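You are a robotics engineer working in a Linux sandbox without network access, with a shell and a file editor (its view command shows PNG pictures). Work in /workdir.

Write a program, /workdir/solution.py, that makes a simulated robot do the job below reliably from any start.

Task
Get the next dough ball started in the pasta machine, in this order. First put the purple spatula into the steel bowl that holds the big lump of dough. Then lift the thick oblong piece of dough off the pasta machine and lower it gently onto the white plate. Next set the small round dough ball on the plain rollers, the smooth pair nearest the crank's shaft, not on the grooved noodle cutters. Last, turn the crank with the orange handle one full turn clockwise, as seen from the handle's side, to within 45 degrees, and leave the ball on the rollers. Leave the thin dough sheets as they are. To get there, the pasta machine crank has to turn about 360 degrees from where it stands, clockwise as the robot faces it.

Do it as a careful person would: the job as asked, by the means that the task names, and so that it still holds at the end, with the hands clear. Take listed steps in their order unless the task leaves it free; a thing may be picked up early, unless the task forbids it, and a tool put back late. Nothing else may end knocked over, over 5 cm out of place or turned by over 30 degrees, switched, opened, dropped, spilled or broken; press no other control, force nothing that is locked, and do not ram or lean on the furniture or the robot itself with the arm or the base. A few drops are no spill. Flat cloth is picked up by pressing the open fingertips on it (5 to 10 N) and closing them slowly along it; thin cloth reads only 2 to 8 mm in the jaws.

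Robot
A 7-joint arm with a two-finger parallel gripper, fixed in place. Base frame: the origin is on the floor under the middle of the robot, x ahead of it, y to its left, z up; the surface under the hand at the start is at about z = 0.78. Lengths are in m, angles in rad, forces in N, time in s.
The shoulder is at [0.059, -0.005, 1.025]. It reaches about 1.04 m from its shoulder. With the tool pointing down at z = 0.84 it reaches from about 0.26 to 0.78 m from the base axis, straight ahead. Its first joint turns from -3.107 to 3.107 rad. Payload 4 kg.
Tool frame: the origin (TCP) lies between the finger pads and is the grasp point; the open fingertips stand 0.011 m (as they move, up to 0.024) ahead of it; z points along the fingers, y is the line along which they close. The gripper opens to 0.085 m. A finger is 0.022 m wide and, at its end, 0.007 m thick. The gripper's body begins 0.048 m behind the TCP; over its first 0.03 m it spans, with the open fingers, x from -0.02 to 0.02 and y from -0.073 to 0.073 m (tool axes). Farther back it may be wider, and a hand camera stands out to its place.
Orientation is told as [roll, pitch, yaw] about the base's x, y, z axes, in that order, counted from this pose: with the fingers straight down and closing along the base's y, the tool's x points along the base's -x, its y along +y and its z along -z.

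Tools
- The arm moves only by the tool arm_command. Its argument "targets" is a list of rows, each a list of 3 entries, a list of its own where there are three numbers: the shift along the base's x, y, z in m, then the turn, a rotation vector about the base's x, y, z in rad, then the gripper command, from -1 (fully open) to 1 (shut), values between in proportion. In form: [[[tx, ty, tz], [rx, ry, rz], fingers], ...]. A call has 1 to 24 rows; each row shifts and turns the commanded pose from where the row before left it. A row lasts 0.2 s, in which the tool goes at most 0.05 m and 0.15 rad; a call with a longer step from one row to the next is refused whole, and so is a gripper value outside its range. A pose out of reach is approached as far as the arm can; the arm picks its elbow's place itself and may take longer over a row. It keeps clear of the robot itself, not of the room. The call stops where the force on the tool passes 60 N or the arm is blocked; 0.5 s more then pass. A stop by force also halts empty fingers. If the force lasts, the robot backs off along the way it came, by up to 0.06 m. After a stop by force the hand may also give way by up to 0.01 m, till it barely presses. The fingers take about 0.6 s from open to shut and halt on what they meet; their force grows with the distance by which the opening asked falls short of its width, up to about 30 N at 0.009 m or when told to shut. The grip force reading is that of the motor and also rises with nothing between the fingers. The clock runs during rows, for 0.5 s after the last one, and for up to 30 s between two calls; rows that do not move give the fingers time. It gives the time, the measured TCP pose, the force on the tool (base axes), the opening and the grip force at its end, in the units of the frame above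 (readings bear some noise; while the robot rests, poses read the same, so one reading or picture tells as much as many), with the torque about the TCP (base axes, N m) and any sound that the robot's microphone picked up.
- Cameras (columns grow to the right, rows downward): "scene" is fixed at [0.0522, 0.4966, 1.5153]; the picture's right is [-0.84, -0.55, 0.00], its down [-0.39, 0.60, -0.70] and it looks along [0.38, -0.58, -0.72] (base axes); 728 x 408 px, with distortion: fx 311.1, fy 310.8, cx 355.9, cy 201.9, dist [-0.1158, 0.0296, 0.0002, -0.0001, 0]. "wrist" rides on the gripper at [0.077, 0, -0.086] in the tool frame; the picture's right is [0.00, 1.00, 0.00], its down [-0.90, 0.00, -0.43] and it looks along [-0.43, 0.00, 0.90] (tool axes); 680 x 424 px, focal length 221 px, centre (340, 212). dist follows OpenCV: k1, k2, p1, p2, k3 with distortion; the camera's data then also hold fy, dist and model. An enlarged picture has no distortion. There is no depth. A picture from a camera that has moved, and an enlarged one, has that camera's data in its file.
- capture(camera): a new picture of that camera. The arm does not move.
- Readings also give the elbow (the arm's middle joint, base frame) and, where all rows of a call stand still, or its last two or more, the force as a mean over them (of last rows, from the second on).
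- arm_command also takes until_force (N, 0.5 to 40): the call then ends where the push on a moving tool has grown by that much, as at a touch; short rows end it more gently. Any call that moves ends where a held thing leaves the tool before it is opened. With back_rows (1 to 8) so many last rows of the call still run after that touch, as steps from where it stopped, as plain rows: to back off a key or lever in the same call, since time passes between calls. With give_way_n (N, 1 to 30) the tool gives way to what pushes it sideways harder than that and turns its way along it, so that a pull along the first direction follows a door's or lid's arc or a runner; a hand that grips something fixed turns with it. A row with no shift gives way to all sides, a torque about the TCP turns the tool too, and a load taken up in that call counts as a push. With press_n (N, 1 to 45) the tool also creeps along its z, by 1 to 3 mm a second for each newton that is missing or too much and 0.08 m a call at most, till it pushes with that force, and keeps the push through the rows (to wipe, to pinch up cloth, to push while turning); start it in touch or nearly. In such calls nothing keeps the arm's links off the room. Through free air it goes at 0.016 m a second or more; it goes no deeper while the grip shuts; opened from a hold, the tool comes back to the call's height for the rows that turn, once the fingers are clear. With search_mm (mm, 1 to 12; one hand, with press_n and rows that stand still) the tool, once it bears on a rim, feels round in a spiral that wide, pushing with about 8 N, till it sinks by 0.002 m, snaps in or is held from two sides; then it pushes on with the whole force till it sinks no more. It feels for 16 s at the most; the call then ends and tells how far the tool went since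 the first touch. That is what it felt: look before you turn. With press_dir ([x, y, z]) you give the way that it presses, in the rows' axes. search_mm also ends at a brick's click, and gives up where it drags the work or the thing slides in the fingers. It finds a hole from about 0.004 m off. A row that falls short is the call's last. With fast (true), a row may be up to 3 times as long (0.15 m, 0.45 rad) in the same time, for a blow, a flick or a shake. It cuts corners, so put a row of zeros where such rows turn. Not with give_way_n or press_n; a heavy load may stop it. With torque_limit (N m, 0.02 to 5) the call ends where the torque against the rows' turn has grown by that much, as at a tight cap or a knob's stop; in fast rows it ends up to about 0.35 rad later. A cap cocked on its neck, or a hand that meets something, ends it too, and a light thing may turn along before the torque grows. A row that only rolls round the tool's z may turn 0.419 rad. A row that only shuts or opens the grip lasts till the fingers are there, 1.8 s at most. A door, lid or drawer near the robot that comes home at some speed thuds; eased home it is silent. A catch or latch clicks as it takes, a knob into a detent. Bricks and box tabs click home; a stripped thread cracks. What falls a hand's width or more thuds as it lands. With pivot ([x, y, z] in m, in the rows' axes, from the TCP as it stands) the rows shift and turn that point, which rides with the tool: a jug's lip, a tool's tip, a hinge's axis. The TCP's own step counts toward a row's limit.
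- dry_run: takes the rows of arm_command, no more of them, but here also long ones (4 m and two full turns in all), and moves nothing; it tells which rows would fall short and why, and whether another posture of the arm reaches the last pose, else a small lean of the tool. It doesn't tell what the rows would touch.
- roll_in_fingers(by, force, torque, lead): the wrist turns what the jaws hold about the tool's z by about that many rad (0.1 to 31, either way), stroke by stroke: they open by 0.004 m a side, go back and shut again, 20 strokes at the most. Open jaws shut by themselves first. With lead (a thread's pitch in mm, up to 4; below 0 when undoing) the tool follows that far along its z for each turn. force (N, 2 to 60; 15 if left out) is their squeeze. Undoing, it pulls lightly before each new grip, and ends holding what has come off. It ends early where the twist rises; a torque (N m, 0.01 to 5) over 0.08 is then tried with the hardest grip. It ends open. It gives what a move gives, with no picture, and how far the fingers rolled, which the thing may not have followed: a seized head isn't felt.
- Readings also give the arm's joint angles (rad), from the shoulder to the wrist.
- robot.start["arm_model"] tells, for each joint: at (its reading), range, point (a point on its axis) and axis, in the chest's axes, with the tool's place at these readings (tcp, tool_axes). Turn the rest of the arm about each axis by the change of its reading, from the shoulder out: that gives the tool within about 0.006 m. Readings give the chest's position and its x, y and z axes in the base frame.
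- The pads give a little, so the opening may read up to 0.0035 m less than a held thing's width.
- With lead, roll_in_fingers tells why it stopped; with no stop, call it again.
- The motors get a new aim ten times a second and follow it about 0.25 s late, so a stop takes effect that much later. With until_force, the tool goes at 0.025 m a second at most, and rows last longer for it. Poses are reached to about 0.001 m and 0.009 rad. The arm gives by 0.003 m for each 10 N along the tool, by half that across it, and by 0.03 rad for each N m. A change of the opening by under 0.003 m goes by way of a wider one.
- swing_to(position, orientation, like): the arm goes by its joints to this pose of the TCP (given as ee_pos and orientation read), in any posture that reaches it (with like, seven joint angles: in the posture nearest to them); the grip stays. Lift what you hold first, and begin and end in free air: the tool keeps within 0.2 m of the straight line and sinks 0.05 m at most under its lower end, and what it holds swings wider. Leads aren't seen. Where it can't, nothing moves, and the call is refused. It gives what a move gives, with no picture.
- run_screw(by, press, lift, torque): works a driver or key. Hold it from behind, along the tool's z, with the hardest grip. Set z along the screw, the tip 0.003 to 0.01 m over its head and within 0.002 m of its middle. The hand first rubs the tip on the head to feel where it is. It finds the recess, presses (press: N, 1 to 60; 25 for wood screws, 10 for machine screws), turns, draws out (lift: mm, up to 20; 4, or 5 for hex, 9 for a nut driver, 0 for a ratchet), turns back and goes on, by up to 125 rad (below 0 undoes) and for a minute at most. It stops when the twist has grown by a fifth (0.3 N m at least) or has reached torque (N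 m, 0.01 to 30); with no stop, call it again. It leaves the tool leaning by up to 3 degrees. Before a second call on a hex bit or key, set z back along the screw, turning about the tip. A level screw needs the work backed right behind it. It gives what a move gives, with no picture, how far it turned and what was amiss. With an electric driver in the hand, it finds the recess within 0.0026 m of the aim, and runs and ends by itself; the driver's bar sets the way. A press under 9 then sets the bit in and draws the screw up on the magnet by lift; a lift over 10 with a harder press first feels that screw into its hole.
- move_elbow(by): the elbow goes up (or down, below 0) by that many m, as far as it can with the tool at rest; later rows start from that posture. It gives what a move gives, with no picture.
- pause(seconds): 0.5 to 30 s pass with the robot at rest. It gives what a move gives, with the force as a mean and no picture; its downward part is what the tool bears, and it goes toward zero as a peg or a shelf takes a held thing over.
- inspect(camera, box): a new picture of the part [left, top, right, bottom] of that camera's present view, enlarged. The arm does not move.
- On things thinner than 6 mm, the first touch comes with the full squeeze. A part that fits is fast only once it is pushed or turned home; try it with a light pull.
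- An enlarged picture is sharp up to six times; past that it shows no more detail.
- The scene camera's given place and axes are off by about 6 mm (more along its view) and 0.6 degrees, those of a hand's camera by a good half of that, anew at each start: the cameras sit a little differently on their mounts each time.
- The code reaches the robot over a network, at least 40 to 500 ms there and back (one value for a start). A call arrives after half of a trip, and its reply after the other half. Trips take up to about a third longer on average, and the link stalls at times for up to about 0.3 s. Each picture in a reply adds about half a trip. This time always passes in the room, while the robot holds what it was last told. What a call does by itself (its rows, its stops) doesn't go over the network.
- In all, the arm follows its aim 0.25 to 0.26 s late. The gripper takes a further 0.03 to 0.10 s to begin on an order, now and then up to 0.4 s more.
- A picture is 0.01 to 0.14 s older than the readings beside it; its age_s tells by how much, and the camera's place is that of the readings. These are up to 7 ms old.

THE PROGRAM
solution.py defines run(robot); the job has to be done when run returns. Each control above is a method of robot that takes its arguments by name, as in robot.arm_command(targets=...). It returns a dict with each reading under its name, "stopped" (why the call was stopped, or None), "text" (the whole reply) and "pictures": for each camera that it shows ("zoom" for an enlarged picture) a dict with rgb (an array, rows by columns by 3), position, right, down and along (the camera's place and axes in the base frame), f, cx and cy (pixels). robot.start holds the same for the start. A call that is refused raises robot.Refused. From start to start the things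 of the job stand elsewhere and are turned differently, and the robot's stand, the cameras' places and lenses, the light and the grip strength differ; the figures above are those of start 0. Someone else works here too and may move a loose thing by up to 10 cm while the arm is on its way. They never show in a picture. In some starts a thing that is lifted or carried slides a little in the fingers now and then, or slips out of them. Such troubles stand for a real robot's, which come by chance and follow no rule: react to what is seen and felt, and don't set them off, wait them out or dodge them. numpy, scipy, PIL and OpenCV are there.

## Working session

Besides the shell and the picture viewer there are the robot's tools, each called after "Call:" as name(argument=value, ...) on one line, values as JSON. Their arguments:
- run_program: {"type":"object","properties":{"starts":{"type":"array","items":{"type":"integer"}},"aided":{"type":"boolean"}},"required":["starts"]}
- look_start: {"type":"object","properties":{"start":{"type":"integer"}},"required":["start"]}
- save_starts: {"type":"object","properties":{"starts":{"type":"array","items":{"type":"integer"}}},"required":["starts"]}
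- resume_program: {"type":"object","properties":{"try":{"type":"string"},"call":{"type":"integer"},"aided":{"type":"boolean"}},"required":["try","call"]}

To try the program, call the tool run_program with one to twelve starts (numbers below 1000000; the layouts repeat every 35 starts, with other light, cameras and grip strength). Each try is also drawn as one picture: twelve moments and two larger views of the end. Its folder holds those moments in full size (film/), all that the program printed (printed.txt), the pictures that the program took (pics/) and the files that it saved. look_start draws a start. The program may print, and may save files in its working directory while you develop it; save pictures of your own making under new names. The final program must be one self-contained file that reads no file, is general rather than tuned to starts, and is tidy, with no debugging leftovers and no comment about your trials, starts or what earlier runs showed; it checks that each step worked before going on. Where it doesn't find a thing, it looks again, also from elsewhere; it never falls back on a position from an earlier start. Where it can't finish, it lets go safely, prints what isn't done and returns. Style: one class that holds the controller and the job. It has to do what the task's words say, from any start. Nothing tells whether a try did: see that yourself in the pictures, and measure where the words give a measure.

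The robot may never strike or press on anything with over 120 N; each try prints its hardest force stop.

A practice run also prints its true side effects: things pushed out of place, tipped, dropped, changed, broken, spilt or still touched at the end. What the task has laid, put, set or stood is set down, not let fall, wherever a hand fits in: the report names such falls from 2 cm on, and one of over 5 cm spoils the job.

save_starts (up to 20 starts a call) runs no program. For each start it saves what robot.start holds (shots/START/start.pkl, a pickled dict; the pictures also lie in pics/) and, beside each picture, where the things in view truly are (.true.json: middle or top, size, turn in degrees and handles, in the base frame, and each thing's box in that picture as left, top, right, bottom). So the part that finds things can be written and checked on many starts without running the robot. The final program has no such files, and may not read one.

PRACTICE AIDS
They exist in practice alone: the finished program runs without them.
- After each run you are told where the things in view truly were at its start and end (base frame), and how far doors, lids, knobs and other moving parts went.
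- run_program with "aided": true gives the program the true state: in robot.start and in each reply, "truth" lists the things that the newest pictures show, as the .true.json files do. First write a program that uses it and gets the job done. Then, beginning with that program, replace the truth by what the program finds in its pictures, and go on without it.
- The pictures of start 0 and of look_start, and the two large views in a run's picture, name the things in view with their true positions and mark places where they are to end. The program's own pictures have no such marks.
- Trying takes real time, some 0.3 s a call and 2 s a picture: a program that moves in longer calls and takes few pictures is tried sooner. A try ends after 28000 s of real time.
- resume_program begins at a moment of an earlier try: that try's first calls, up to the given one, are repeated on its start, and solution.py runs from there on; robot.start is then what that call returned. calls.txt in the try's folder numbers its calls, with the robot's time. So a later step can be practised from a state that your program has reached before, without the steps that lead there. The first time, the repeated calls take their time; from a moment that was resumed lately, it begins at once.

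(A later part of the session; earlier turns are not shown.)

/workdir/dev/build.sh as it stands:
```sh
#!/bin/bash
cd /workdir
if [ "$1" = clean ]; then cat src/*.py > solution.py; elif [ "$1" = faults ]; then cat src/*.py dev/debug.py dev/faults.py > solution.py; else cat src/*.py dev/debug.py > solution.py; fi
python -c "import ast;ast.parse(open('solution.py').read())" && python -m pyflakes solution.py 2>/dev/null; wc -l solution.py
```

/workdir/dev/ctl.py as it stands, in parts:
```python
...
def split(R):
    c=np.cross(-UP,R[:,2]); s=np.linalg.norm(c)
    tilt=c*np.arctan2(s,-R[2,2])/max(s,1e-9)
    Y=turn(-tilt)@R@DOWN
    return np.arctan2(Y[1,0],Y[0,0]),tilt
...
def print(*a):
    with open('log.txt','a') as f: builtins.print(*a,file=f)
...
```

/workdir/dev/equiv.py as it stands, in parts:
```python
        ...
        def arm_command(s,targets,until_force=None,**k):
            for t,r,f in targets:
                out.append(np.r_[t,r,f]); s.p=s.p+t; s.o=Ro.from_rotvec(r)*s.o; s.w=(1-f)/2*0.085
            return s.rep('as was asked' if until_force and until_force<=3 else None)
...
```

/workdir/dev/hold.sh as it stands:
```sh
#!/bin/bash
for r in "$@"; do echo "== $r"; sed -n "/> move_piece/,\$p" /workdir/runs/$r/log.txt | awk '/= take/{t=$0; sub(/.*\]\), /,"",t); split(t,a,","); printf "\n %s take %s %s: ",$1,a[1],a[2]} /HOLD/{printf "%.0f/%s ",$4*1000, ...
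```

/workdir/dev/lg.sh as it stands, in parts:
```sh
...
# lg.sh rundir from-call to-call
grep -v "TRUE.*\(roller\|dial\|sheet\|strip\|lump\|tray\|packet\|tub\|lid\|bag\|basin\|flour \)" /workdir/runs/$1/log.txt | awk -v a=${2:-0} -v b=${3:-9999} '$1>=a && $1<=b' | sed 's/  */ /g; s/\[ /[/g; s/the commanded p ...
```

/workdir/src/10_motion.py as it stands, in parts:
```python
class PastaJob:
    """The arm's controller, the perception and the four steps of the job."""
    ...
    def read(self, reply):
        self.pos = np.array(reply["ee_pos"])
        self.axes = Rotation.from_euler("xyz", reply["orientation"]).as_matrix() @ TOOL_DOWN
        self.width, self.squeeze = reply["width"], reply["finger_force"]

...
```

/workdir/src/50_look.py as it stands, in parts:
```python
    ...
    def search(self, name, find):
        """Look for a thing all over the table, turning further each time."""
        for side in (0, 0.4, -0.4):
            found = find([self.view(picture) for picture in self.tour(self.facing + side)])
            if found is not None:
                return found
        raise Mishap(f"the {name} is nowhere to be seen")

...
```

View /tmp/m.png

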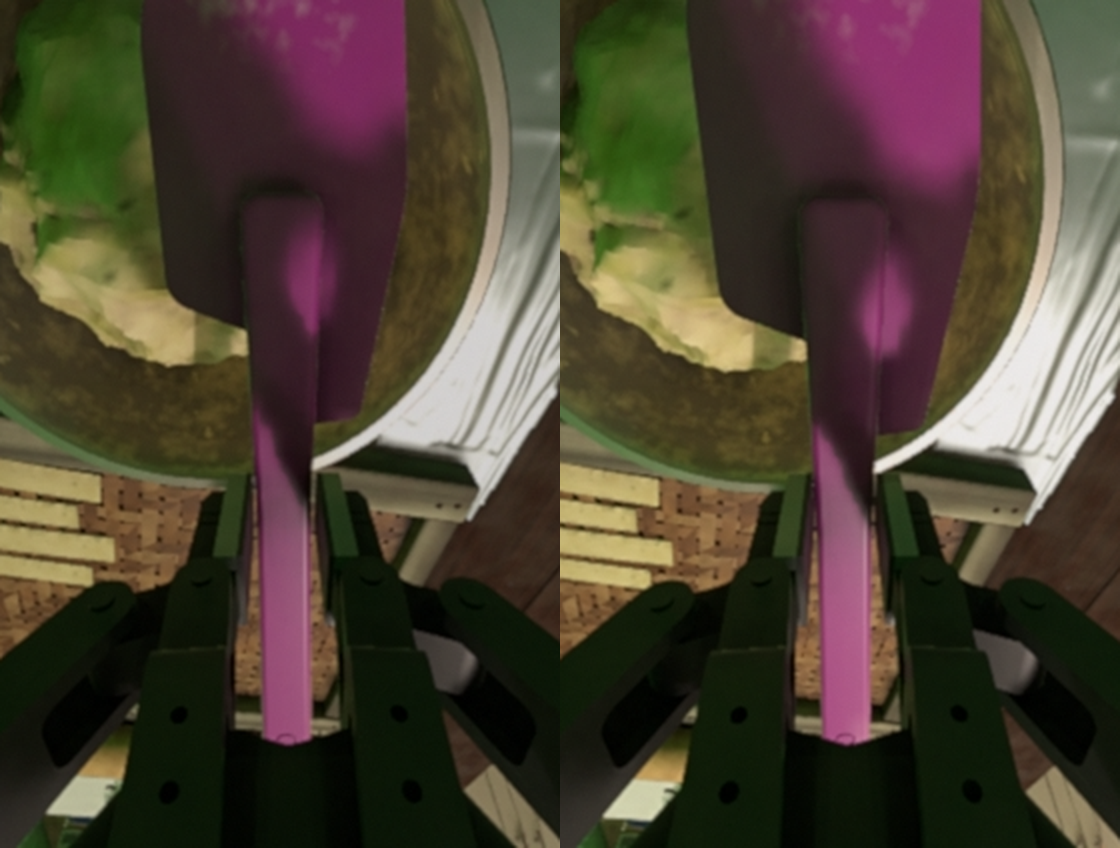

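```bash
cd /workdir && python - <<'E'
import glob,re
for f in sorted(glob.glob('runs/0[1-3]*/log.txt')):
    L=open(f).read().split('\n')
    on=False; out=[]
    for l in L:
        if '> move_spatula' in l: on=True; out.append('\n    ')
        if '> spatula_in_bowl' in l or '> recover' in l or '> move_piece' in l: on=False
        if not on: continue
        w=l.split()
        if '= take' in l:
            m=re.search(r'\(\(\[([^\]]*)\]\), ([\d.]+), ([\d.]+)',l)
            if m: out.append('t=%s take z%s w%s f%s |'%(w[1],m.group(1).split(',')[2].strip(),m.group(2),m.group(3)))
        elif 'HOLD' in l and any('take' in o for o in out[-30:]): out.append('%.1f'%(float(w[3])*1000))
        elif 'left the tool' in l: out.append('LEFT@'+w[1])
        elif 'INJECT' in l: out.append('INJ')
        elif '= release' in l: out.append('REL@'+w[1])
        elif '! move_spatula' in l: out.append(l.split('Mishap')[-1][:40])
    s=' '.join(out)
    if 'take' in s: print(f[5:-8],s[5:400])
E
```

```text
010_start0  t=66.5 take z0.8056 w0.0194 f30.3 | REL@84.8
010_start1  t=65.6 take z0.8074 w0.02 f27.1 | REL@86.3 
     t=107.6 take z0.8938 w0.0207 f26.6 | ('the bowl is not made out') 
     t=172.0 take z0.8922 w0.0206 f26.3 | ('the bowl is not made out') 
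     t=236.9 take z0.9013 w0.0107 f26.4 | ('the bowl is not made out') 
     ('the spatula is nowhere to be seen')
010_start5  t=98.6 take z0.8066 w0.0205 f31.8 | ('the bowl is not made out') 
     t=173.0 take z0.8075 w0.0201 f32.4 | REL@190.2 
     t=210.2 take z0.8944 w0.021 f31.6 | ('the bowl is not made out') 
     t=274.1 take z0.9027 w0.0102 f31.5 | ('the bowl is not made out') 
     t=343.4 take z0.9043 w0.0109 f32.0 | ('the spatula has left the fingers')
010_start9  t=67.7 take z0.8068 w0.02 f24.9 | LEFT@71.2 LEFT@71.2 
     t=109.8 take z0.8083 w0.0195 f24.7 | LEFT@118.3 LEFT@118.3 
     ('the arm fell short of its aim')
011_start1  t=69.4 take z0.8041 w0.02 f26.6 | REL@90.0
011_start8  t=74.5 take z0.804 w0.0202 f34.7 | REL@100.0
011_start9  t=70.6 take z0.8043 w0.0201 f25.1 | LEFT@76.5 LEFT@76.5 
     t=113.8 take z0.8041 w0.0195 f24.8 | REL@135.0
012_start10  t=79.4 take z0.8043 w0.0195 f31.0 | LEFT@87.7 LEFT@87.7 
     t=125.1 take z0.8045 w0.0203 f30.7 | REL@145.2
012_start11  t=79.7 take z0.8043 w0.0197 f30.9 | REL@103.6
012_start2  ('the spatula has been moved') 
     t=97.8 take z0.8045 w0.0193 f42.7 | REL@153.1
012_start3  t=70.6 take z0.8043 w0.0196 f33.4 | REL@92.1
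012_start4  t=78.7 take z0.8043 w0.0194 f42.8 | REL@104.3
012_start5  t=71.2 take z0.8042 w0.0203 f32.0 | LEFT@79.1 LEFT@79.1 
     t=113.7 take z0.8043 w0.0206 f32.0 | REL@136.1
012_start6  t=78.0 take z0.8044 w0.0201 f43.9 | REL@101.5
012_start7  t=68.7 take z0.8042 w0.0198 f19.6 | REL@88.8
015_start12  t=71.7 take z0.8041 w0.0202 f29.3 | REL@93.2
015_start13  t=67.7 take z0.8042 w0.0202 f41.9 | LEFT@119.4 LEFT@119.4
015_start14  t=71.5 take z0.8042 w0.0201 f41.1 | REL@92.8
015_start15  t=73.0 take z0.8043 w0.0198 f20.7 | LEFT@90.9 LEFT@90.9
015_start16  ('the spatula has been moved') 
     t=110.0 take z0.8043 w0.0199 f42.9 | REL@134.0
015_start17  t=70.2 take z0.8044 w0.0197 f26.8 | REL@92.4
015_start18  t=73.8 take z0.8042 w0.0199 f27.1 | REL@95.4
015_start19  t=80.1 take z0.8042 w0.0196 f44.1 | REL@108.6
015_start40  t=71.9 take z0.8051 w0.0209 f19.9 | REL@115.9
016_start12  t=75.3 take z0.8042 w0.02 f30.1 | REL@90.3
016_start13  t=66.6 take z0.8042 w0.0197 f41.7 | REL@83.7
016_start14  t=73.6 take z0.8042 w0.0195 f41.2 | INJ ('injected') 
     t=113.8 take z0.9005 w0.0201 f40.6 | REL@127.2
016_start16  t=77.1 take z0.8043 w0.0198 f42.6 | REL@95.2
016_start17  t=70.9 take z0.8044 w0.0197 f26.7 | INJ ('injected') 
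     t=118.4 take z0.8043 w0.0196 f26.9 | REL@136.7
016_start2  t=71.2 take z0.8042 w0.02 f42.7 | REL@90.6
016_start3  t=75.3 take z0.8042 w0.0199 f33.3 | INJ ('injected') 
     t=119.5 take z0.899 w0.0213 f33.6 | REL@134.4
016_start7  t=69.6 take z0.8044 w0.0199 f19.5 | INJ ('injected') 
     t=108.3 take z0.8041 w0.0199 f19.9 | REL@143.9
018_start0  t=74.2 take z0.8044 w0.0199 f30.2 | REL@92.1
018_start1  t=72.5 take z0.8042 w0.0197 f27.0 | ('the fingers are empty') 
     t=107.3 take z0.8044 w0.0197 f26.9 | REL@124.8
018_start3  t=73.0 take z0.8044 w0.0197 f33.8 | REL@90.1
018_start4  t=78.2 take z0.8042 w0.0197 f43.2 | REL@100.0
018_start6  t=84.6 take z0.8042 w0.0199 f43.8 | REL@102.6
018_start7  t=67.6 take z0.8044 w0.0195 f19.5 | REL@84.6
018_start8  t=77.9 take z0.804 w0.0202 f34.9 | REL@119.8
022_start35  t=91.1 take z0.8048 w0.0197 f28.2 | 19.7 19.7 19.7 19.7 19.7 REL@111.0
022_start36  t=71.0 take z0.8043 w0.0198 f31.7 | 19.8 19.8 19.7 19.7 19.7 REL@89.6
022_start38  t=78.5 take z0.8045 w0.02 f36.5 | 20.0 20.0 20.0 20.0 20.0 REL@96.6
022_start39  t=79.2 take z0.8043 w0.0195 f25.2 | 19.5 19.5 19.5 19.5 19.5 REL@99.3
022_start41  t=75.5 take z0.8044 w0.0198 f34.6 | 19.8 19.8 19.8 19.8 19.8 REL@91.9
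022_start43  t=75.9 take z0.8043 w0.0195 f36.9 | 19.5 19.5 19.5 19.5 19.5 19.5 19.5 19.5 19.5 REL@115.0
022_start44  t=83.7 take z0.8042 w0.0202 f22.3 | 20.2 19.6 19.6 19.6 19.6 REL@104.2
022_start45  t=78.9 take z0.804 w0.0197 f44.5 | 19.6 19.6 19.6 19.6 19.6 REL@97.3
024_start0  t=86.4 take z0.804 w0.0203 f29.6 | 20.3 19.7 19.7 19.7 19.7 REL@104.5
024_start11  t=88.5 take z0.8044 w0.02 f30.9 | 20.0 20.0 20.0 20.0 20.0 REL@106.4
024_start14  t=75.6 take z0.8044 w0.02 f41.0 | 20.0 19.5 19.5 19.5 19.5 REL@91.8
024_start3  t=85.1 take z0.8043 w0.0201 f33.6 | 20.1 20.1 19.8 19.8 19.8 REL@101.0
024_start4  t=73.4 take z0.8042 w0.0195 f42.9 | 19.5 19.5 19.5 19.5 19.5 19.5 REL@95.7
024_start7  t=78.9 take z0.8043 w0.0195 f19.7 | 19.5 19.5 19.5 19.5 19.5 19.8 REL@94.8
025_start1  t=68.1 take z0.8045 w0.0201 f26.7 | 20.1 19.8 19.8 19.8 19.8 REL@85.2
025_start11  t=80.8 take z0.8045 w0.0202 f30.9 | 20.2 20.2 20.2 20.2 20.2 REL@99.0
025_start12  t=72.3 take z0.8043 w0.02 f29.2 | 20.0 20.0 20.0 20.0 20.0 REL@87.8
025_start18  t=72.5 take z0.804 w0.0199 f26.5 | 19.9 19.9 19.9 19.9 19.9 REL@91.0
025_start6  t=85.0 take z0.8042 w0.0203 f44.0 | 20.3 20.3 20.3 20.3 20.3 REL@104.5
025_start8  t=75.2 take z0.8043 w0.02 f34.7 | 20.0 20.0 20.0 20.0 20.0 20.0 20.0 20.0 20.0 REL@114.3
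027_start72  ('the spatula has been moved')  
     t=105.0 take z0.8043 w0.02 f39.8 | 19.5 19.5 19.5 19.5 19.5 REL@121.5
027_start75  t=73.8 take z0.8041 w0.0211 f40.8 | 20.3 20.3 20.3 20.3 20.3 20.3 20.3 20.3 20.3 REL@111.8
027_start77  t=75.0 take z0.8042 w0.0196 f39.9 | 19.6 19.6 19.6 19.6 19.6 REL@90.5
027_start82  t=82.2 take z0.8043 w0.0197 f32.1 | 19.7 19.7 19.6 19.6 19.6 REL@100.5
027_start83  t=73.6 take z0.8046 w0.02 f42.0 | 20.0 20.0 19.6 19.6 19.6 REL@90.4
027_start85  t=71.9 take z0.8045 w0.0199 f25.6 | 19.9 19.9 19.5 19.5 19.5 REL@88.1
027_start86  ('the spatula has been moved')  
     t=133.4 take z0.8042 w0.02 f28.7 | 20.0 20.0 19.7 19.7 LEFT@147.3 0.0 ('the fingers are empty') 
027_start87  t=68.9 take z0.8043 w0.0196 f26.3 | 19.6 19.6 19.6 19.6 19.6 REL@86.1
027_start89  t=75.1 take z0.804 w0.0199 f29.5 | 19.9 19.9 19.9 19.9 19.9 19.9 REL@94.5
030_start20  t=75.3 take z0.8043 w0.0195 f35.9 | 19.5 19.5 19.5 19.5 19.5 REL@93.4
```

```bash
cd /workdir && for r in 011_start9 012_start10 012_start5 015_start13 015_start15 018_start1 027_start86 022_start44 024_start3; do echo "== $r"; awk '/= take/&&!s{s=1} s{print; n++} /> recover|= release/&&s{exit}' runs/$r/log.txt | grep -v "TRUE [^p]\|TRUE pasta" | sed 's/  */ /g; s/\[ /[/g; s/the commanded pose is now the measured one//' | cut -c1-150 | head -22; done
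```

```text
== 011_start9
 41 70.6 = take None (([0.5241, -0.14 , 0.8043]), 0.0201, 25.1, [-0.162, 0.712, 0.206, 1.691, -0.192, 0.768, 0.663])
 42 71.4 TRUE purple spatula [0.531, -0.137, 0.787] -168.0 0 
 43 73.6 TRUE purple spatula [0.53, -0.137, 0.802] -168.0 0 
 43 73.6 = grasp_spatula (-1.0000 [0.007 -0.0002 0.0198]) 
 43 73.6 = spatula_rest ([0.6692 0.1793 0.872 ] [-0.3797 0.9167 0.1247]) 
 44 76.5 CALL arm_command [0.5247 -0.1375 0.9723] F [0.0, -0.6, 0.4] w 0.0 e held thing left the tool;  
 44 76.5 TRUE purple spatula [0.528, -0.15, 0.784] -165.0 0 
 44 76.5 ! move_spatula Mishap('stopped in row 5: the held thing left the tool; ')
 44 76.5 > recover
== 012_start10
 41 79.4 = take None (([0.5919, -0.2042, 0.8043]), 0.0195, 31.0, [-0.206, 0.864, 0.304, 1.365, -0.281, 0.955, -0.826])
 42 80.2 TRUE purple spatula [0.593, -0.21, 0.787] 100.0 0 
 43 82.6 TRUE purple spatula [0.558, -0.218, 0.787] 100.0 0 
 44 84.1 TRUE purple spatula [0.558, -0.217, 0.801] 100.0 0 
 44 84.1 = grasp_spatula (-1.0000 [0.006 0.0009 0.0201]) 
 44 84.1 = spatula_rest ([0.5743 0.1181 0.8745] [-0.9801 0. 0.1987]) 
 45 87.7 CALL arm_command [0.5568 -0.2112 0.9687] F [0.0, 0.2, 0.2] w 0.0001 e held thing left the tool;  
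 45 87.7 TRUE purple spatula [0.534, -0.204, 0.784] 125.0 0 
 45 87.7 ! move_spatula Mishap('stopped in row 5: the held thing left the tool; ')
 45 87.7 > recover
== 012_start5
 43 71.2 = take None (([0.5791, -0.1052, 0.8042]), 0.0203, 32.0, [0.002, 0.796, 0.353, 1.534, -0.335, 0.871, -0.611])
 44 71.9 TRUE purple spatula [0.583, -0.112, 0.79] 118.0 8 
 45 74.3 TRUE purple spatula [0.548, -0.122, 0.791] 118.0 8 
 46 75.8 TRUE purple spatula [0.549, -0.122, 0.806] 118.0 8 
 46 75.8 = grasp_spatula (-1.0000 [0.0079 0.0008 0.0209]) 
 46 75.8 = spatula_rest ([0.5603 0.185 0.8725] [-0.9055 0.3751 0.1987]) 
 47 79.1 CALL arm_command [0.5448 -0.1141 0.972 ] F [0.0, 0.5, -0.1] w 0.0 e held thing left the tool;  
 47 79.1 TRUE purple spatula [0.542, -0.109, 0.786] 112.0 6 
 47 79.1 ! move_spatula Mishap('stopped in row 5: the held thing left the tool; ')
 47 79.1 > recover
== 015_start13
 40 67.7 = take None (([0.326 , -0.2128, 0.8042]), 0.0202, 41.9, [-0.428, 0.506, 0.34, 2.194, -0.358, 0.49, 0.885])
 41 68.5 TRUE purple spatula [0.334, -0.214, 0.787] 171.0 0 
 42 70.5 TRUE purple spatula [0.335, -0.214, 0.823] 171.0 0 
 43 72.6 TRUE purple spatula [0.335, -0.214, 0.949] 171.0 0 
 43 72.6 = grasp_spatula (-1.0000 [0.0073 -0.0003 0.0212]) 
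 43 72.6 = spatula_rest ([0.5619 0.0887 0.8735] [-0.5347 -0.8002 0.2715]) 
 44 76.8 TRUE purple spatula [0.562, 0.09, 0.963] -123.0 16 
 45 76.8 = find_bowl [0.6151 0.0965 0.872 ] 0.45
 46 82.4 TRUE purple spatula [0.562, 0.09, 0.893] -124.0 16 
 47 83.9 CALL arm_command 2.5 [0.5621 0.0874 0.9076] F [-0.3, -1.0, -1.4] w 0.0202 ommanded pose now lies on the row's line, as far along as the tool 
 47 83.9 TRUE purple spatula [0.563, 0.09, 0.885] -124.0 16 
 48 83.9 = find_bowl [0.7075 0.0509 0.872 ] 0.39
 48 83.9 > locate_bowl
 49 85.2 TRUE purple spatula [0.57, 0.105, 0.946] -124.0 16 
 50 87.8 TRUE purple spatula [0.658, 0.108, 0.997] -175.0 4 
 52 88.8 TRUE purple spatula [0.662, 0.048, 0.995] -175.0 7 
 54 89.9 TRUE purple spatula [0.667, -0.011, 0.995] -175.0 7 
 55 89.9 = find_bowl [0.6144 0.0957 0.872 ] 0.48
 55 89.9 = find_bowl [0.6141 0.0956 0.872 ] 0.42
 56 91.5 TRUE purple spatula [0.579, 0.03, 0.996] -170.0 7 
 58 92.6 TRUE purple spatula [0.569, 0.089, 0.996] -170.0 7 
 60 93.7 TRUE purple spatula [0.558, 0.149, 0.995] -170.0 7 
== 015_start15
 41 73.0 = take None (([0.427 , -0.1206, 0.8043]), 0.0198, 20.7, [-0.089, 0.565, 0.316, 2.049, -0.307, 0.569, 0.291])
 42 73.8 TRUE purple spatula [0.42, -0.119, 0.787] -19.0 0 
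 43 76.0 TRUE purple spatula [0.42, -0.119, 0.819] -19.0 3 
 44 78.8 TRUE purple spatula [0.419, -0.117, 0.941] -19.0 6 
 44 78.8 = grasp_spatula (1.0000 [-0.0065 -0.0001 0.0211]) 
 44 78.8 = spatula_rest ([0.6983 0.1879 0.8702] [0.9922 0. 0.1247]) 
 45 83.7 TRUE purple spatula [0.698, 0.186, 0.953] 0.0 17 
 46 83.7 = find_bowl [0.6532 0.1477 0.8722] 0.54
 47 89.4 TRUE purple spatula [0.7, 0.188, 0.883] 0.0 15 
 48 90.9 CALL arm_command 2.5 [0.7022 0.1877 0.9021] F [-0.2, 0.1, 0.8] w 0.0002 e held thing left the tool;  
 48 90.9 TRUE purple spatula [0.697, 0.194, 0.869] -5.0 22 
 48 90.9 ! move_spatula Mishap('stopped in row 5: the held thing left the tool; ')
 48 90.9 > recover
== 018_start1
 41 72.5 = take None (([0.1898, -0.3842, 0.8042]), 0.0197, 27.0, [1.077, -1.183, 1.693, 2.0, 1.258, 1.309, -0.703])
 42 74.1 TRUE purple spatula [0.192, -0.386, 0.823] 132.0 0 
 42 74.1 = grasp_spatula (-1.0000 [0.0053 0.001 0.0212]) 
 42 74.1 = spatula_rest ([0.5163 -0.3523 0.8722] [0.9167 0.3797 0.1247]) 
 43 75.8 TRUE purple spatula [0.192, -0.386, 0.784] 127.0 0 
 43 75.8 ! move_spatula Mishap('the fingers are empty')
 43 75.8 > recover
== 027_start86
 81 133.4 = take None (([0.4743, -0.2143, 0.8042]), 0.02, 28.7, [-0.431, 0.675, 0.07, 1.761, -0.058, 0.709, 0.48])
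 82 136.0 HOLD 0.02 29.0
 82 136.0 TRUE purple spatula [0.467, -0.213, 0.822] -3.0 0 
 82 136.0 = grasp_spatula (1.0000 [-0.0057 -0.0004 0.0211]) 
 82 136.0 = spatula_rest ([0.6532 0.1436 0.8736] [0. 0.9801 0.1987]) 
 83 137.8 HOLD 0.02 28.4
 83 137.8 TRUE purple spatula [0.468, -0.213, 0.947] -3.0 0 
 84 141.7 HOLD 0.0197 29.5
 84 141.7 TRUE purple spatula [0.657, 0.144, 0.959] 90.0 15 
 85 141.7 = ring_stays True 
 86 143.6 HOLD 0.0197 28.9
 86 143.6 TRUE purple spatula [0.656, 0.144, 0.912] 90.0 18 
 87 147.3 CALL arm_command 2.5 [0.6548 0.1444 0.8993] F [0.1, -0.2, -0.8] w 0.0 e held thing left the tool;  
 87 147.3 HOLD 0.0 23.6
 87 147.3 TRUE purple spatula [0.648, 0.146, 0.867] 90.0 28 
 87 147.3 ! move_spatula Mishap('the fingers are empty') 
 87 147.3 > recover
== 022_start44
 42 83.7 = take None (([0.5242, -0.1394, 0.8042]), 0.0202, 22.3, [-0.176, 0.707, 0.187, 1.7, -0.183, 0.754, 0.667])
 43 85.6 HOLD 0.0202 21.9
 43 85.6 TRUE purple spatula [0.531, -0.137, 0.823] -168.0 0 
 43 85.6 = grasp_spatula (-1.0000 [0.0067 -0.0009 0.0202]) 
 43 85.6 = spatula_rest ([0.6922 0.193 0.8752] [0. 0.9801 0.1987]) 
 44 87.6 HOLD 0.0196 21.6
 44 87.6 TRUE purple spatula [0.532, -0.138, 0.949] -168.0 0 
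 45 92.0 HOLD 0.0196 21.6
 45 92.0 TRUE purple spatula [0.692, 0.192, 0.965] 90.0 11 
 46 92.0 = ring_stays True 
 47 94.3 HOLD 0.0196 21.2
 47 94.3 TRUE purple spatula [0.691, 0.192, 0.919] 90.0 12 
 48 98.8 CALL arm_command 2.5 [0.6906 0.1948 0.8951] F [-1.5, 0.5, 1.7] w 0.0196 ommanded pose now lies on the row's line, as far along as the tool go
 48 98.8 HOLD 0.0196 21.8
 48 98.8 TRUE purple spatula [0.691, 0.191, 0.873] 90.0 11 
 49 98.8 = ring_stays True 
 50 100.9 TRUE purple spatula [0.687, 0.191, 0.867] 92.0 36 
 52 104.2 = release None (([0.6919, 0.1792, 0.9695]), 0.0316, 0.0, [0.33, 0.916, 0.463, 0.723, -0.56, 1.557, -1.592])
== 024_start3
 42 85.1 = take None (([0.537 , -0.2405, 0.8043]), 0.0201, 33.6, [-0.209, 0.822, 0.447, 1.508, -0.408, 0.913, -0.658])
 43 86.8 HOLD 0.0201 33.2
 43 86.8 TRUE purple spatula [0.535, -0.233, 0.822] -83.0 0 
 43 86.8 = grasp_spatula (1.0000 [-0.0069 0.0005 0.0208]) 
 43 86.8 = spatula_rest ([0.5791 0.0918 0.8728] [-0.3751 -0.9055 0.1987]) 
 44 88.4 HOLD 0.0201 34.0
 44 88.4 TRUE purple spatula [0.536, -0.234, 0.948] -83.0 0 
 45 91.4 HOLD 0.0198 33.6
 45 91.4 TRUE purple spatula [0.58, 0.091, 0.961] -113.0 12 
 46 91.4 = ring_stays True 
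 47 93.0 HOLD 0.0198 33.5
 47 93.0 TRUE purple spatula [0.58, 0.092, 0.916] -113.0 12 
 48 96.5 CALL arm_command 2.5 [0.5792 0.088 0.9012] F [0.4, -2.5, -1.1] w 0.0198 ommanded pose now lies on the row's line, as far along as the tool go
 48 96.5 HOLD 0.0198 33.6
 48 96.5 TRUE purple spatula [0.58, 0.091, 0.879] -113.0 12 
 49 96.5 = ring_stays True 
 50 98.3 TRUE purple spatula [0.577, 0.091, 0.868] -115.0 24 
 52 101.0 = release None (([0.5833, 0.1022, 0.9694]), 0.0315, 0.3, [0.611, 0.738, 0.679, 1.159, -0.253, 1.463, -1.979])
```

```bash
cd /workdir && cat > solution.py <<'E'
import numpy as np
from scipy.spatial.transform import Rotation
def run(robot):
    def show(r):
        t=[t for t in r.get('truth') or [] if 'spatula' in t['name']]
        R=Rotation.from_euler('xyz',r['orientation']).as_matrix()@np.diag([-1,1,-1.])
        o=np.round((np.array(t[0]['centre'])-r['ee_pos'])@R*1000,1) if t else None
        print(r['clock'],r['ee_pos'][2],r['width'],r['finger_force'],o,t and t[0].get('tilt'),(r.get('stopped') or '')[:40])
    show(robot.start)
    for i in range(5): show(robot.arm_command(targets=[[[0,0,0.025],[0,0,0],1]]))
    for i in range(14): show(robot.arm_command(targets=[[[0.0036,0.0296,0.001],[0,0,0.03],1]]))
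    for i in range(6): show(robot.arm_command(targets=[[[0,0,0],[0,0,0],1]]*4))
E
```

```text
(no output)
```

Call:
resume_program(try="029_start20", call=44, aided=true)

```text
start 20: the program ran to its end; ended at 102 s after 25 calls; force stops 0; side effects: spatula is still touched; picture: runs/034_start20/film.png
truly, at the start (base frame, m): purple spatula middle [0.606, -0.21, 0.784], turned 77.0 degrees; floury dough bowl middle [0.705, 0.17, 0.827], turned -179.0 degrees; flattened dough piece middle [0.532, -0.447, 0.901]; side plate middle [0.33, -0.06, 0.79], turned -90.0 degrees; dough ball middle [0.864, 0.007, 0.795]; pasta machine rollers top [0.566, -0.434, 0.893], turned -93.0 degrees; pasta machine crank middle [0.503, -0.395, 0.871], turned to -0.0 degrees (shut 0.0, open 360.0); plain roller middle [0.566, -0.448, 0.88], turned to -0.0 degrees (shut 0.0, open 360.0); left wide noodle roller middle [0.563, -0.499, 0.887], turned to 0.0 degrees (shut 0.0, open 360.0); right wide noodle roller middle [0.562, -0.516, 0.887], turned to 0.0 degrees (shut 0.0, open 360.0); left fine noodle roller middle [0.561, -0.535, 0.887], turned to 0.0 degrees (shut 0.0, open 360.0); right fine noodle roller middle [0.56, -0.552, 0.887], turned to 0.0 degrees (shut 0.0, open 360.0); thickness dial middle [0.668, -0.436, 0.88], turned to 45.0 degrees (shut 0.0, open 270.0)
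truly, at the end (base frame, m): purple spatula middle [0.661, 0.206, 0.957], turned 101.0 degrees; floury dough bowl middle [0.705, 0.17, 0.827], turned -179.0 degrees; side plate middle [0.33, -0.06, 0.79], turned -90.0 degrees; dough ball middle [0.864, 0.007, 0.795]; pasta machine crank middle [0.503, -0.395, 0.871], turned to -0.0 degrees (shut 0.0, open 360.0); dough lump middle [0.721, 0.163, 0.827]; rested dough strip middle [0.856, 0.382, 0.791]; rested dough strip middle [0.867, 0.42, 0.791]; rested dough strip middle [0.852, 0.458, 0.791]; bamboo tray middle [0.73, 0.523, 0.796], turned -90.0 degrees; rested dough strip middle [0.863, 0.496, 0.791]; dough sheet middle [0.676, -0.185, 0.782]
truly, parts that move: pasta machine crank turns from 0 (shut) to 360 (open) degrees: -0 at the start, -0 to -0 on the way, -0 at the end; plain roller turns from 0 (shut) to 360 (open) degrees: -0 at the start, -0 to -0 on the way, -0 at the end; left wide noodle roller turns from 0 (shut) to 360 (open) degrees: 0 at the start, 0 to 0 on the way, 0 at the end; right wide noodle roller turns from 0 (shut) to 360 (open) degrees: 0 at the start, 0 to 0 on the way, 0 at the end; left fine noodle roller turns from 0 (shut) to 360 (open) degrees: 0 at the start, 0 to 0 on the way, 0 at the end; right fine noodle roller turns from 0 (shut) to 360 (open) degrees: 0 at the start, 0 to 0 on the way, 0 at the end; thickness dial turns from 0 (shut) to 270 (open) degrees: 45 at the start, 45 to 45 on the way, 45 at the end
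75.9 0.845 0.02 36.1 [ 7.6 -0.  21. ] 0 
76.8 0.8678 0.02 35.5 [ 8.  -0.  20.8] 0 
77.6 0.8922 0.02 36.1 [ 7.9  0.2 20.2] 0 
78.5 0.9172 0.02 35.8 [ 8.4 -0.8 20.2] 0 
79.4 0.9433 0.0196 35.7 [ 8.6 -0.3 20.3] 0 
80.3 0.9663 0.0196 35.3 [ 7.7 -0.6 23.3] 3 
81.3 0.9692 0.0196 35.5 [ 8.2 -0.4 24.2] 3 
82.1 0.9698 0.0196 36.0 [ 7.8 -0.6 23.8] 3 
83.2 0.9701 0.0196 36.5 [ 7.5 -0.5 24.1] 3 
84.2 0.9708 0.0196 36.1 [ 7.9  0.  23.8] 3 
85.1 0.9706 0.0196 35.8 [ 7.6  0.  23.6] 3 
86.1 0.9727 0.0196 35.8 [ 8.7 -0.2 23.7] 3 
87.1 0.9738 0.0196 36.4 [ 7.7 -0.5 23.8] 3 
88.1 0.9743 0.0196 35.9 [ 8.  -1.  24.2] 3 
89.1 0.9763 0.0196 35.7 [ 8.5 -0.9 24.2] 3 
90.0 0.9759 0.0196 35.8 [ 7.7 -0.1 23.9] 3 
91.0 0.9793 0.0196 35.8 [ 7.5 -0.3 24.3] 3 
91.9 0.9812 0.0196 35.7 [ 8.4 -0.5 24.2] 3 
92.8 0.9811 0.0196 36.2 [ 7.9 -0.5 24.1] 3 
93.7 0.9808 0.0196 35.4 [ 8.3 -1.  23.8] 3 
95.1 0.9811 0.0196 36.0 [ 7.7 -0.4 24.1] 3 
96.6 0.981 0.0196 35.5 [ 7.7 -0.4 24. ] 3 
98.0 0.981 0.0196 36.3 [ 7.7 -0.4 24. ] 3 
99.5 0.981 0.0196 35.5 [ 7.7 -0.4 24. ] 3 
100.9 0.981 0.0196 36.0 [ 7.7 -0.4 24. ] 3 
102.4 0.981 0.0196 36.0 [ 7.7 -0.4 24. ] 3
```

```bash
cd /workdir && cat > dev/faults.py <<'E'

FAULTS={1:[('move_spatula',[0.1]),('move_piece',[(0.0,0.13)]),('move_ball',[0.05])]}
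PastaJob.turn_crank=lambda self:None
PastaJob.crank_turned=lambda self:True
E
dev/build.sh faults; W=260 dev/hold.sh $(ls runs | grep -E "^(027|028|030)_") | grep -v "^$" | grep -E "==|take" | cut -c1-220
```

```text
1377 solution.py
== 027_start72
 95 take 0.0051  9.4: 5/7.4 (z.911) 5/6.8 (z.95) 5/6.7 (z.945) 5/6.7 (z.945) 
 124 take 0.0274  2.6: 27/2.1 (z.822) 27/1.7 (z.955) 27/1.2 (z.953) 27/2.4 (z.931) 27/1.9 27/1.0 (z.912) REL REL 
== 027_start75
 76 take 0.0053  11.8: 5/11.0 (z.91) 5/7.9 (z.95) 5/8.2 (z.945) 5/7.6 (z.943) 
 105 take 0.0277  1.9: 28/1.5 (z.823) 28/2.0 (z.956) 28/1.6 (z.955) 28/1.6 (z.932) 28/1.6 28/1.4 (z.912) REL REL 
== 027_start77
 72 take 0.0054  9.5: 5/7.7 (z.91) 5/6.8 (z.949) 5/6.5 (z.945) 5/6.4 (z.944) 
 99 take 0.0264  2.6: 26/1.9 (z.822) 26/2.2 (z.954) 26/1.9 (z.953) 26/1.5 (z.932) 26/2.1 26/1.9 (z.912) REL REL 
== 027_start82
 71 take 0.0051  8.0: 5/7.5 (z.913) 5/7.1 (z.951) 5/6.8 (z.945) 5/6.6 (z.946) 
 97 take 0.0276  2.5: 28/1.8 (z.818) 28/2.6 (z.957) 28/1.8 (z.957) 28/1.8 (z.955) 28/2.0 (z.934) 28/1.4 (z.937) 28/1.3 (z.911) REL REL 
== 027_start83
 72 take 0.0053  8.9: 5/7.3 (z.912) 5/6.7 (z.95) 5/6.6 (z.945) 5/6.7 5/6.6 5/6.0 (z.945) 5/7.0 5/6.4 5/6.8 
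 105 take 0.0277  3.0: 28/2.2 (z.824) 28/1.9 (z.958) 28/1.9 (z.958) 28/1.9 (z.935) 28/2.0 28/1.4 28/1.6 (z.912) REL REL 
== 027_start85
 70 take 0.006  8.7: 5/7.4 (z.911) 5/6.8 (z.95) 5/6.1 (z.944) 5/6.2 5/6.5 5/6.3 (z.941) 5/6.6 5/6.0 5/6.2 
 104 take 0.0265  2.5: 26/2.4 (z.822) 26/1.9 (z.955) 26/1.8 (z.954) 26/2.0 (z.932) 26/1.2 26/1.8 (z.911) REL REL 
== 027_start86
 110 take 0.0055  9.0: 5/7.0 (z.91) 5/6.8 (z.948) 5/6.6 (z.942) 5/6.7 (z.943) 
 140 take 0.0268  2.6: 26/1.4 (z.822) 26/1.8 (z.946) 26/1.2 (z.946) 26/1.5 (z.923) 26/1.2 26/1.6 (z.91) REL REL 
== 027_start87
 71 take 0.0037  17.7: LEFT 4/3.6 (z.906) 
 95 take 0.0053  7.9: 5/7.7 (z.94) 5/7.1 (z.941) 5/6.7 (z.942) 
 148 take 0.0236  0.9: 24/0.8 (z.823) 19/3.2 19/2.0 (z.95) 19/2.8 (z.949) 19/2.4 (z.927) 19/2.3 (z.925) 19/2.4 (z.913) REL REL 
== 027_start89
 96 take 0.0054  9.7: 5/8.3 (z.941) 4/7.6 (z.94) 4/7.6 (z.94) 
 124 take 0.0271  1.3: 27/1.6 (z.821) 27/0.7 (z.957) 23/3.2 23/1.6 (z.95) 23/1.8 (z.93) 23/2.3 23/2.3 (z.913) REL REL 
== 028_start1
 37 take 0.0064  3.7: 6/3.0 (z.91) 6/3.0 (z.95) 6/3.0 (z.948) 6/2.9 (z.95) INJ (z.786) 7/0.0 5/0.1 REL 
 79 take 0.006  7.0: 6/6.6 (z.826) 6/6.3 (z.947) 6/6.0 (z.949) 6/6.4 6/6.0 (z.952) 6/5.8 6/5.7 (z.949) 6/6.3 6/6.2 (z.952) 
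 113 take 0.0271  2.9: 27/1.8 (z.823) 27/1.9 (z.954) 27/2.1 (z.954) INJ (z.796) 27/0.1 24/0.1 19/0.1 REL 
 145 take 0.0268  2.0: 27/1.5 (z.825) 27/1.4 (z.959) 27/1.8 (z.959) 27/1.0 (z.937) 27/1.8 27/1.3 27/2.7 (z.912) REL 
== 028_start45
 36 take 0.0063  7.9: 5/6.5 (z.912) 5/5.7 (z.95) 5/5.1 (z.945) 5/5.3 (z.943) 
 64 take 0.0273  2.7: 27/2.3 (z.824) 27/2.0 (z.957) 27/1.8 (z.956) 27/1.9 (z.935) 27/1.7 (z.913) REL 
== 028_start6
 37 take 0.0057  6.0: 6/4.7 (z.913) 6/4.9 (z.952) 6/4.1 (z.947) 6/3.8 6/4.0 (z.948) 6/3.9 6/4.5 (z.947) 6/4.3 
 69 take 0.0273  2.7: 27/1.5 (z.823) 27/1.3 (z.956) 27/1.6 (z.955) 27/1.7 (z.933) 27/1.9 27/1.9 27/1.3 (z.913) (z.912) REL 
== 028_start7
 37 take 0.0089  5.9: 6/2.8 (z.908) 6/2.4 (z.946) 6/2.7 (z.939) 6/2.5 (z.939) 
 65 take 0.028  3.1: 28/2.0 (z.821) 28/1.4 (z.953) 28/1.9 (z.952) 28/2.1 (z.93) 28/1.8 28/2.2 28/1.5 (z.913) (z.912) REL 
== 028_start8
 37 take 0.0074  3.7: 7/3.1 (z.912) 7/2.8 (z.951) 7/2.3 (z.952) 7/2.3 (z.952) INJ (z.903) 7/0.1 3/0.1 REL 
 72 take 0.0051  16.7: LEFT 8/0.1 (z.906) 5/1.7 3/0.0 (z.914) 
 96 take 0.0089  8.9: 8/7.1 (z.952) 8/6.1 (z.951) 8/6.3 8/6.2 (z.954) 8/6.1 (z.948) 8/5.9 8/6.2 (z.954) 
 126 take 0.0263  2.2: 26/1.8 (z.821) 26/1.5 (z.956) 26/2.1 (z.956) INJ (z.796) 27/0.0 23/0.1 20/0.1 REL 
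 159 take 0.0236  3.8: 23/2.5 (z.824) 23/2.5 (z.958) 23/2.2 (z.958) 23/2.6 (z.935) 23/2.7 23/2.0 23/2.3 (z.914) REL 
== 028_start87
 37 take 0.0065  6.6: 6/5.0 (z.912) 6/4.2 (z.952) 6/4.2 (z.949) 6/3.9 (z.947) 
 63 take 0.0263  3.3: 26/1.7 (z.823) 26/1.9 (z.957) 26/2.3 (z.955) 26/1.8 (z.932) 26/1.4 26/1.7 26/1.9 (z.911) REL 
== 028_start89
 37 take 0.0069  7.1: 6/5.5 (z.911) 6/4.6 (z.95) 6/4.4 (z.946) 6/4.6 6/4.0 (z.944) 6/4.3 (z.944) 6/4.3 6/3.9 (z.943) 6/3.8 (z.945) 
 69 take 0.0275  2.7: 27/1.8 (z.822) 27/1.6 (z.955) 27/1.6 (z.952) 27/1.6 (z.929) 27/1.2 (z.934) 27/1.2 (z.931) 27/1.6 (z.912) REL 
== 030_start20
 73 take 0.0073  3.5: 7/2.1 (z.912) 7/2.3 (z.952) 7/2.1 (z.947) 7/1.9 (z.947) 
 99 take 0.0277  2.5: 27/1.8 (z.823) 27/2.4 (z.954) 27/2.2 (z.954) 27/2.0 (z.932) 27/1.8 27/1.8 (z.911) REL REL 
```

Call:
run_program(starts=[1], aided=true)

```text
start 1: the program ran to its end; ended at 335 s after 231 calls; force stops 0; side effects: none; picture: runs/035_start1/film.png
truly, at the start (base frame, m): purple spatula middle [0.193, -0.389, 0.784], turned 132.0 degrees; floury dough bowl middle [0.455, -0.322, 0.827], turned -137.0 degrees; flattened dough piece middle [0.06, -0.692, 0.901]; side plate middle [0.221, -0.185, 0.79], turned -45.0 degrees; dough ball middle [0.616, -0.606, 0.795]; pasta machine rollers top [0.094, -0.707, 0.893], turned -138.0 degrees; pasta machine crank middle [0.077, -0.635, 0.871], turned to -0.0 degrees (shut 0.0, open 360.0); dough lump middle [0.472, -0.317, 0.827]
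truly, at the end (base frame, m): purple spatula middle [0.517, -0.356, 0.87], turned 20.0 degrees; floury dough bowl middle [0.455, -0.322, 0.827], turned -137.0 degrees; flattened dough piece middle [0.236, -0.179, 0.794]; side plate middle [0.221, -0.185, 0.79], turned -45.0 degrees; dough ball middle [0.092, -0.708, 0.912]; pasta machine rollers top [0.094, -0.707, 0.893], turned -138.0 degrees; pasta machine crank middle [0.077, -0.635, 0.871], turned to -0.3 degrees (shut 0.0, open 360.0); dough lump middle [0.472, -0.316, 0.827]; dough sheet middle [0.347, -0.608, 0.782]; dough sheet middle [0.392, -0.654, 0.782]; plain roller middle [0.083, -0.717, 0.88], turned to -0.3 degrees (shut 0.0, open 360.0)
truly, parts that move: pasta machine crank turns from 0 (shut) to 360 (open) degrees: -0 at the start, -0.3 to -0 on the way, -0.3 at the end; plain roller turns from 0 (shut) to 360 (open) degrees: -0 at the start, -0.3 to -0 on the way, -0.3 at the end; right wide noodle roller turns from 0 (shut) to 360 (open) degrees: 0 at the start, 0 to 0 on the way, 0 at the end; left fine noodle roller turns from 0 (shut) to 360 (open) degrees: 0 at the start, 0 to 0 on the way, 0 at the end; right fine noodle roller turns from 0 (shut) to 360 (open) degrees: 0 at the start, 0 to 0 on the way, 0 at the end; thickness dial turns from 0 (shut) to 270 (open) degrees: 45 at the start, 45 to 45 on the way, 45 at the end; left wide noodle roller turns from 0 (shut) to 360 (open) degrees: 0 at the start, 0 to 0 on the way, 0 at the end
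Starting over: the fingers are empty.
Starting over: the fingers are empty.
Starting over: the fingers are empty.
The job is done.
```

```bash
cd /workdir && python - <<'E'
import glob,re
n={'move_piece':0,'move_ball':0}
for f in sorted(glob.glob('runs/0[0-3]*/log.txt')):
    if int(f[5:8])<10: continue
    L=open(f).read().split('\n'); step=None; inj=False; t0=None; last=''
    for l in L:
        w=l.split()
        m=re.search(r'> (move_\w+)',l)
        if m: step=m.group(1); inj=False; t0=None
        if '= take' in l and step in n: n[step]+=1; t0=float(w[1])
        if 'INJECT' in l: inj=True
        if 'CALL' in l: last=re.sub(' +',' ',l.split('CALL')[1])[12:75]
        if re.search(r'! move_(piece|ball)',l) and not inj and t0: print(f[5:-8],step,'+%.0fs'%(float(w[1])-t0),l.split('Mishap')[-1][:60],'|',last)
print(n)
E
sed -n 1,200p src/50_*.py | head -5; ls src
```

```text
016_start14 move_piece +13s ('the oblong piece has left the fingers') |  3 [ 0.5336 -0.44 0.9235] F [-0.9, 0.8, 0.5] w 0.0603 ommanded 
016_start14 move_piece +13s ('the oblong piece has left the fingers') |  3 [ 0.5347 -0.4368 0.9237] F [0.0, 0.2, 0.6] w 0.0604 ommanded
016_start14 move_piece +16s ('the oblong piece has left the fingers') |  [ 0.5382 -0.4568 0.928 ] F [8.0, -24.3, -1.3] w 0.0155 
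016_start14 move_piece +1s ('stopped in row 3: the held thing left the tool; the comman |  [ 0.3286 -0.3715 0.8073] F [0.4, -1.1, -1.3] w 0.0351 e held t
016_start7 move_piece +5s ('stopped in row 5: the held thing left the tool; the comman |  [ 0.5364 -0.3203 0.9727] F [0.5, 0.6, 0.1] w 0.0094 e held thi
018_start0 move_piece +8s ('the fingers are empty') |  3 [ 0.5349 -0.396 0.9195] F [0.2, 2.3, 0.4] w 0.036 ommanded p
018_start0 move_piece +3s ('the fingers are empty') |  3 [ 0.5349 -0.396 0.9195] F [0.2, 2.3, 0.4] w 0.036 ommanded p
018_start0 move_piece +3s ('the fingers are empty') |  3 [ 0.5349 -0.396 0.9195] F [0.2, 2.3, 0.4] w 0.036 ommanded p
018_start0 move_piece +3s ('the fingers are empty') |  3 [ 0.5349 -0.396 0.9195] F [0.2, 2.3, 0.4] w 0.036 ommanded p
018_start1 move_piece +2s ('the fingers are empty') |  [ 0.1033 -0.6784 0.9663] F [-1.0, 0.2, -0.7] w 0.01 e held thi
018_start1 move_piece +2s ('the fingers are empty') |  [ 0.0887 -0.6815 0.9511] F [0.7, -0.3, -0.6] w 0.0096 e held t
018_start1 move_piece +3s ('the fingers are empty') |  [ 0.0901 -0.6857 0.9256] F [0.7, 0.6, 4.4] w 0.0089 
018_start3 move_piece +3s ('the fingers are empty') |  [ 0.5295 -0.4428 0.9234] F [-0.5, 4.3, 3.7] w 0.0111 
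018_start3 move_piece +1s ('the fingers are empty') |  [ 0.5829 -0.3534 0.8246] F [0.4, 0.4, 0.5] w 0.0086 e held thi
018_start3 move_piece +1s ('the fingers are empty') |  [ 0.5875 -0.3529 0.8247] F [-0.1, 0.4, -0.2] w 0.0087 e held t
018_start3 move_piece +1s ('the fingers are empty') |  [ 0.5795 -0.3498 0.8223] F [0.0, -0.3, 1.1] w 0.0073 e held th
018_start4 move_piece +3s ('the fingers are empty') |  3 [ 0.5989 -0.3399 0.8089] F [0.6, 0.1, 1.2] w 0.0453 ommanded
018_start4 move_piece +4s ('the fingers are empty') |  3 [ 0.6002 -0.3284 0.8092] F [0.5, 0.0, 1.4] w 0.0453 ommanded
018_start4 move_piece +9s ('the fingers are empty') |  [ 0.6089 -0.3122 0.9713] F [-0.6, 0.6, 0.9] w 0.0099 e held th
018_start4 move_piece +3s ('the fingers are empty') |  3 [ 0.626 -0.3182 0.8136] F [0.2, -0.6, 1.3] w 0.0456 ommanded
018_start6 move_piece +5s ('the fingers are empty') |  [ 0.5304 -0.4431 0.9238] F [1.3, 3.8, 3.5] w 0.0101 
018_start6 move_piece +6s ('the fingers are empty') |  [ 0.565 -0.3388 0.9699] F [0.0, 0.2, 0.3] w 0.0083 e held thin
018_start6 move_piece +29s ('the fingers are empty') |  3 [ 0.5696 -0.326 0.8073] F [0.4, -0.3, 1.8] w 0.0448 ommanded
018_start6 move_ball +3s ('the fingers are empty') |  3 [ 0.5696 -0.326 0.8073] F [0.4, -0.3, 1.8] w 0.0448 ommanded
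018_start6 move_ball +3s ('the fingers are empty') |  3 [ 0.5696 -0.326 0.8073] F [0.4, -0.3, 1.8] w 0.0448 ommanded
018_start6 move_ball +3s ('the fingers are empty') |  3 [ 0.5696 -0.326 0.8073] F [0.4, -0.3, 1.8] w 0.0448 ommanded
018_start6 move_ball +3s ('the fingers are empty') |  3 [ 0.5696 -0.326 0.8073] F [0.4, -0.3, 1.8] w 0.0448 ommanded
018_start7 move_piece +1s ('the fingers are empty') |  [ 0.4623 -0.105 0.8178] F [0.1, -0.4, 0.5] w 0.0084 e held thi
018_start7 move_ball +2s ('the fingers are empty') |  [0.8472 0.0586 0.8352] F [-0.4, 0.0, -0.3] w 0.0284 e held thi
018_start7 move_ball +2s ('the fingers are empty') |  [0.8472 0.0586 0.8352] F [-0.4, 0.0, -0.3] w 0.0284 e held thi
018_start7 move_ball +2s ('the fingers are empty') |  [0.8472 0.0586 0.8352] F [-0.4, 0.0, -0.3] w 0.0284 e held thi
018_start7 move_ball +2s ('the fingers are empty') |  [0.8472 0.0586 0.8352] F [-0.4, 0.0, -0.3] w 0.0284 e held thi
018_start7 move_ball +2s ('the fingers are empty') |  [0.8472 0.0586 0.8352] F [-0.4, 0.0, -0.3] w 0.0284 e held thi
018_start8 move_piece +3s ('the fingers are empty') |  [ 0.4155 -0.163 0.8568] F [0.7, 0.1, -0.9] w 0.01 e held thing
018_start8 move_piece +4s ('the fingers are empty') |  [ 0.4069 -0.1638 0.9658] F [-0.4, 0.4, -0.2] w 0.01 e held thi
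018_start8 move_piece +2s ('the fingers are empty') |  [ 0.4412 -0.1777 0.8542] F [-0.9, 0.2, -0.1] w 0.0087 e held t
018_start8 move_piece +2s ('the fingers are empty') |  [ 0.4362 -0.1818 0.8644] F [0.3, -0.5, 0.4] w 0.0085 e held th
019_start6 move_ball +4s ('the fingers are empty') |  [0.8378 0.0105 0.87 ] F [1.5, -0.6, 2.1] w 0.0177 e held thing
020_start0 move_piece +4s ('the fingers are empty') |  [ 0.548 -0.2961 0.8119] F [0.2, 0.4, 4.0] w 0.0044 
020_start14 move_piece +2s ('the fingers are empty') |  [ 0.5533 -0.3063 0.8407] F [0.8, -0.2, -0.7] w 0.0041 e held t
020_start4 move_piece +2s ('the fingers are empty') |  3 [ 0.6101 -0.3275 0.8072] F [-0.3, 0.2, 1.7] w 0.0583 ommande
020_start4 move_piece +2s ('the fingers are empty') |  [ 0.6099 -0.3233 0.8097] F [-0.2, -0.1, 4.2] w 0.0016 
023_start3 move_piece +2s ('the fingers are empty')  |  [ 0.5767 -0.3006 0.8092] F [0.9, 0.3, 4.2] w 0.0011 
023_start3 move_piece +2s ('the fingers are empty')  |  [ 0.5551 -0.312 0.8414] F [-0.6, -0.7, 0.1] w 0.0032 e held th
023_start4 move_piece +13s ('a place that the job needs is out of reach')  |  [ 0.4212 -0.0927 0.8202] F [1.9, 3.9, 9.9] w 0.0076 
025_start12 move_piece +4s ('stopped in row 5: the arm was blocked (hand on something o |  [ 0.5393 -0.4485 0.9212] F [-0.3, -0.3, 1.3] w 0.022 hand on s
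027_start87 move_piece +1s ('the fingers are empty')  |  [ 0.5298 -0.4472 0.9268] F [0.8, -0.1, 0.2] w 0.0045 e held th
028_start8 move_piece +4s ('the fingers are empty')  |  [ 0.5894 -0.4218 0.9372] F [0.7, -0.5, 0.0] w 0.0076 e held th
{'move_piece': 176, 'move_ball': 87}
    # ---- Looking ----

    def tour(self, facing):
        """Hand camera pictures of the table from five poses about a direction."""
        pictures = []
00_head.py
10_motion.py
20_views.py
30_find.py
40_plan.py
50_look.py
60_job.py
```

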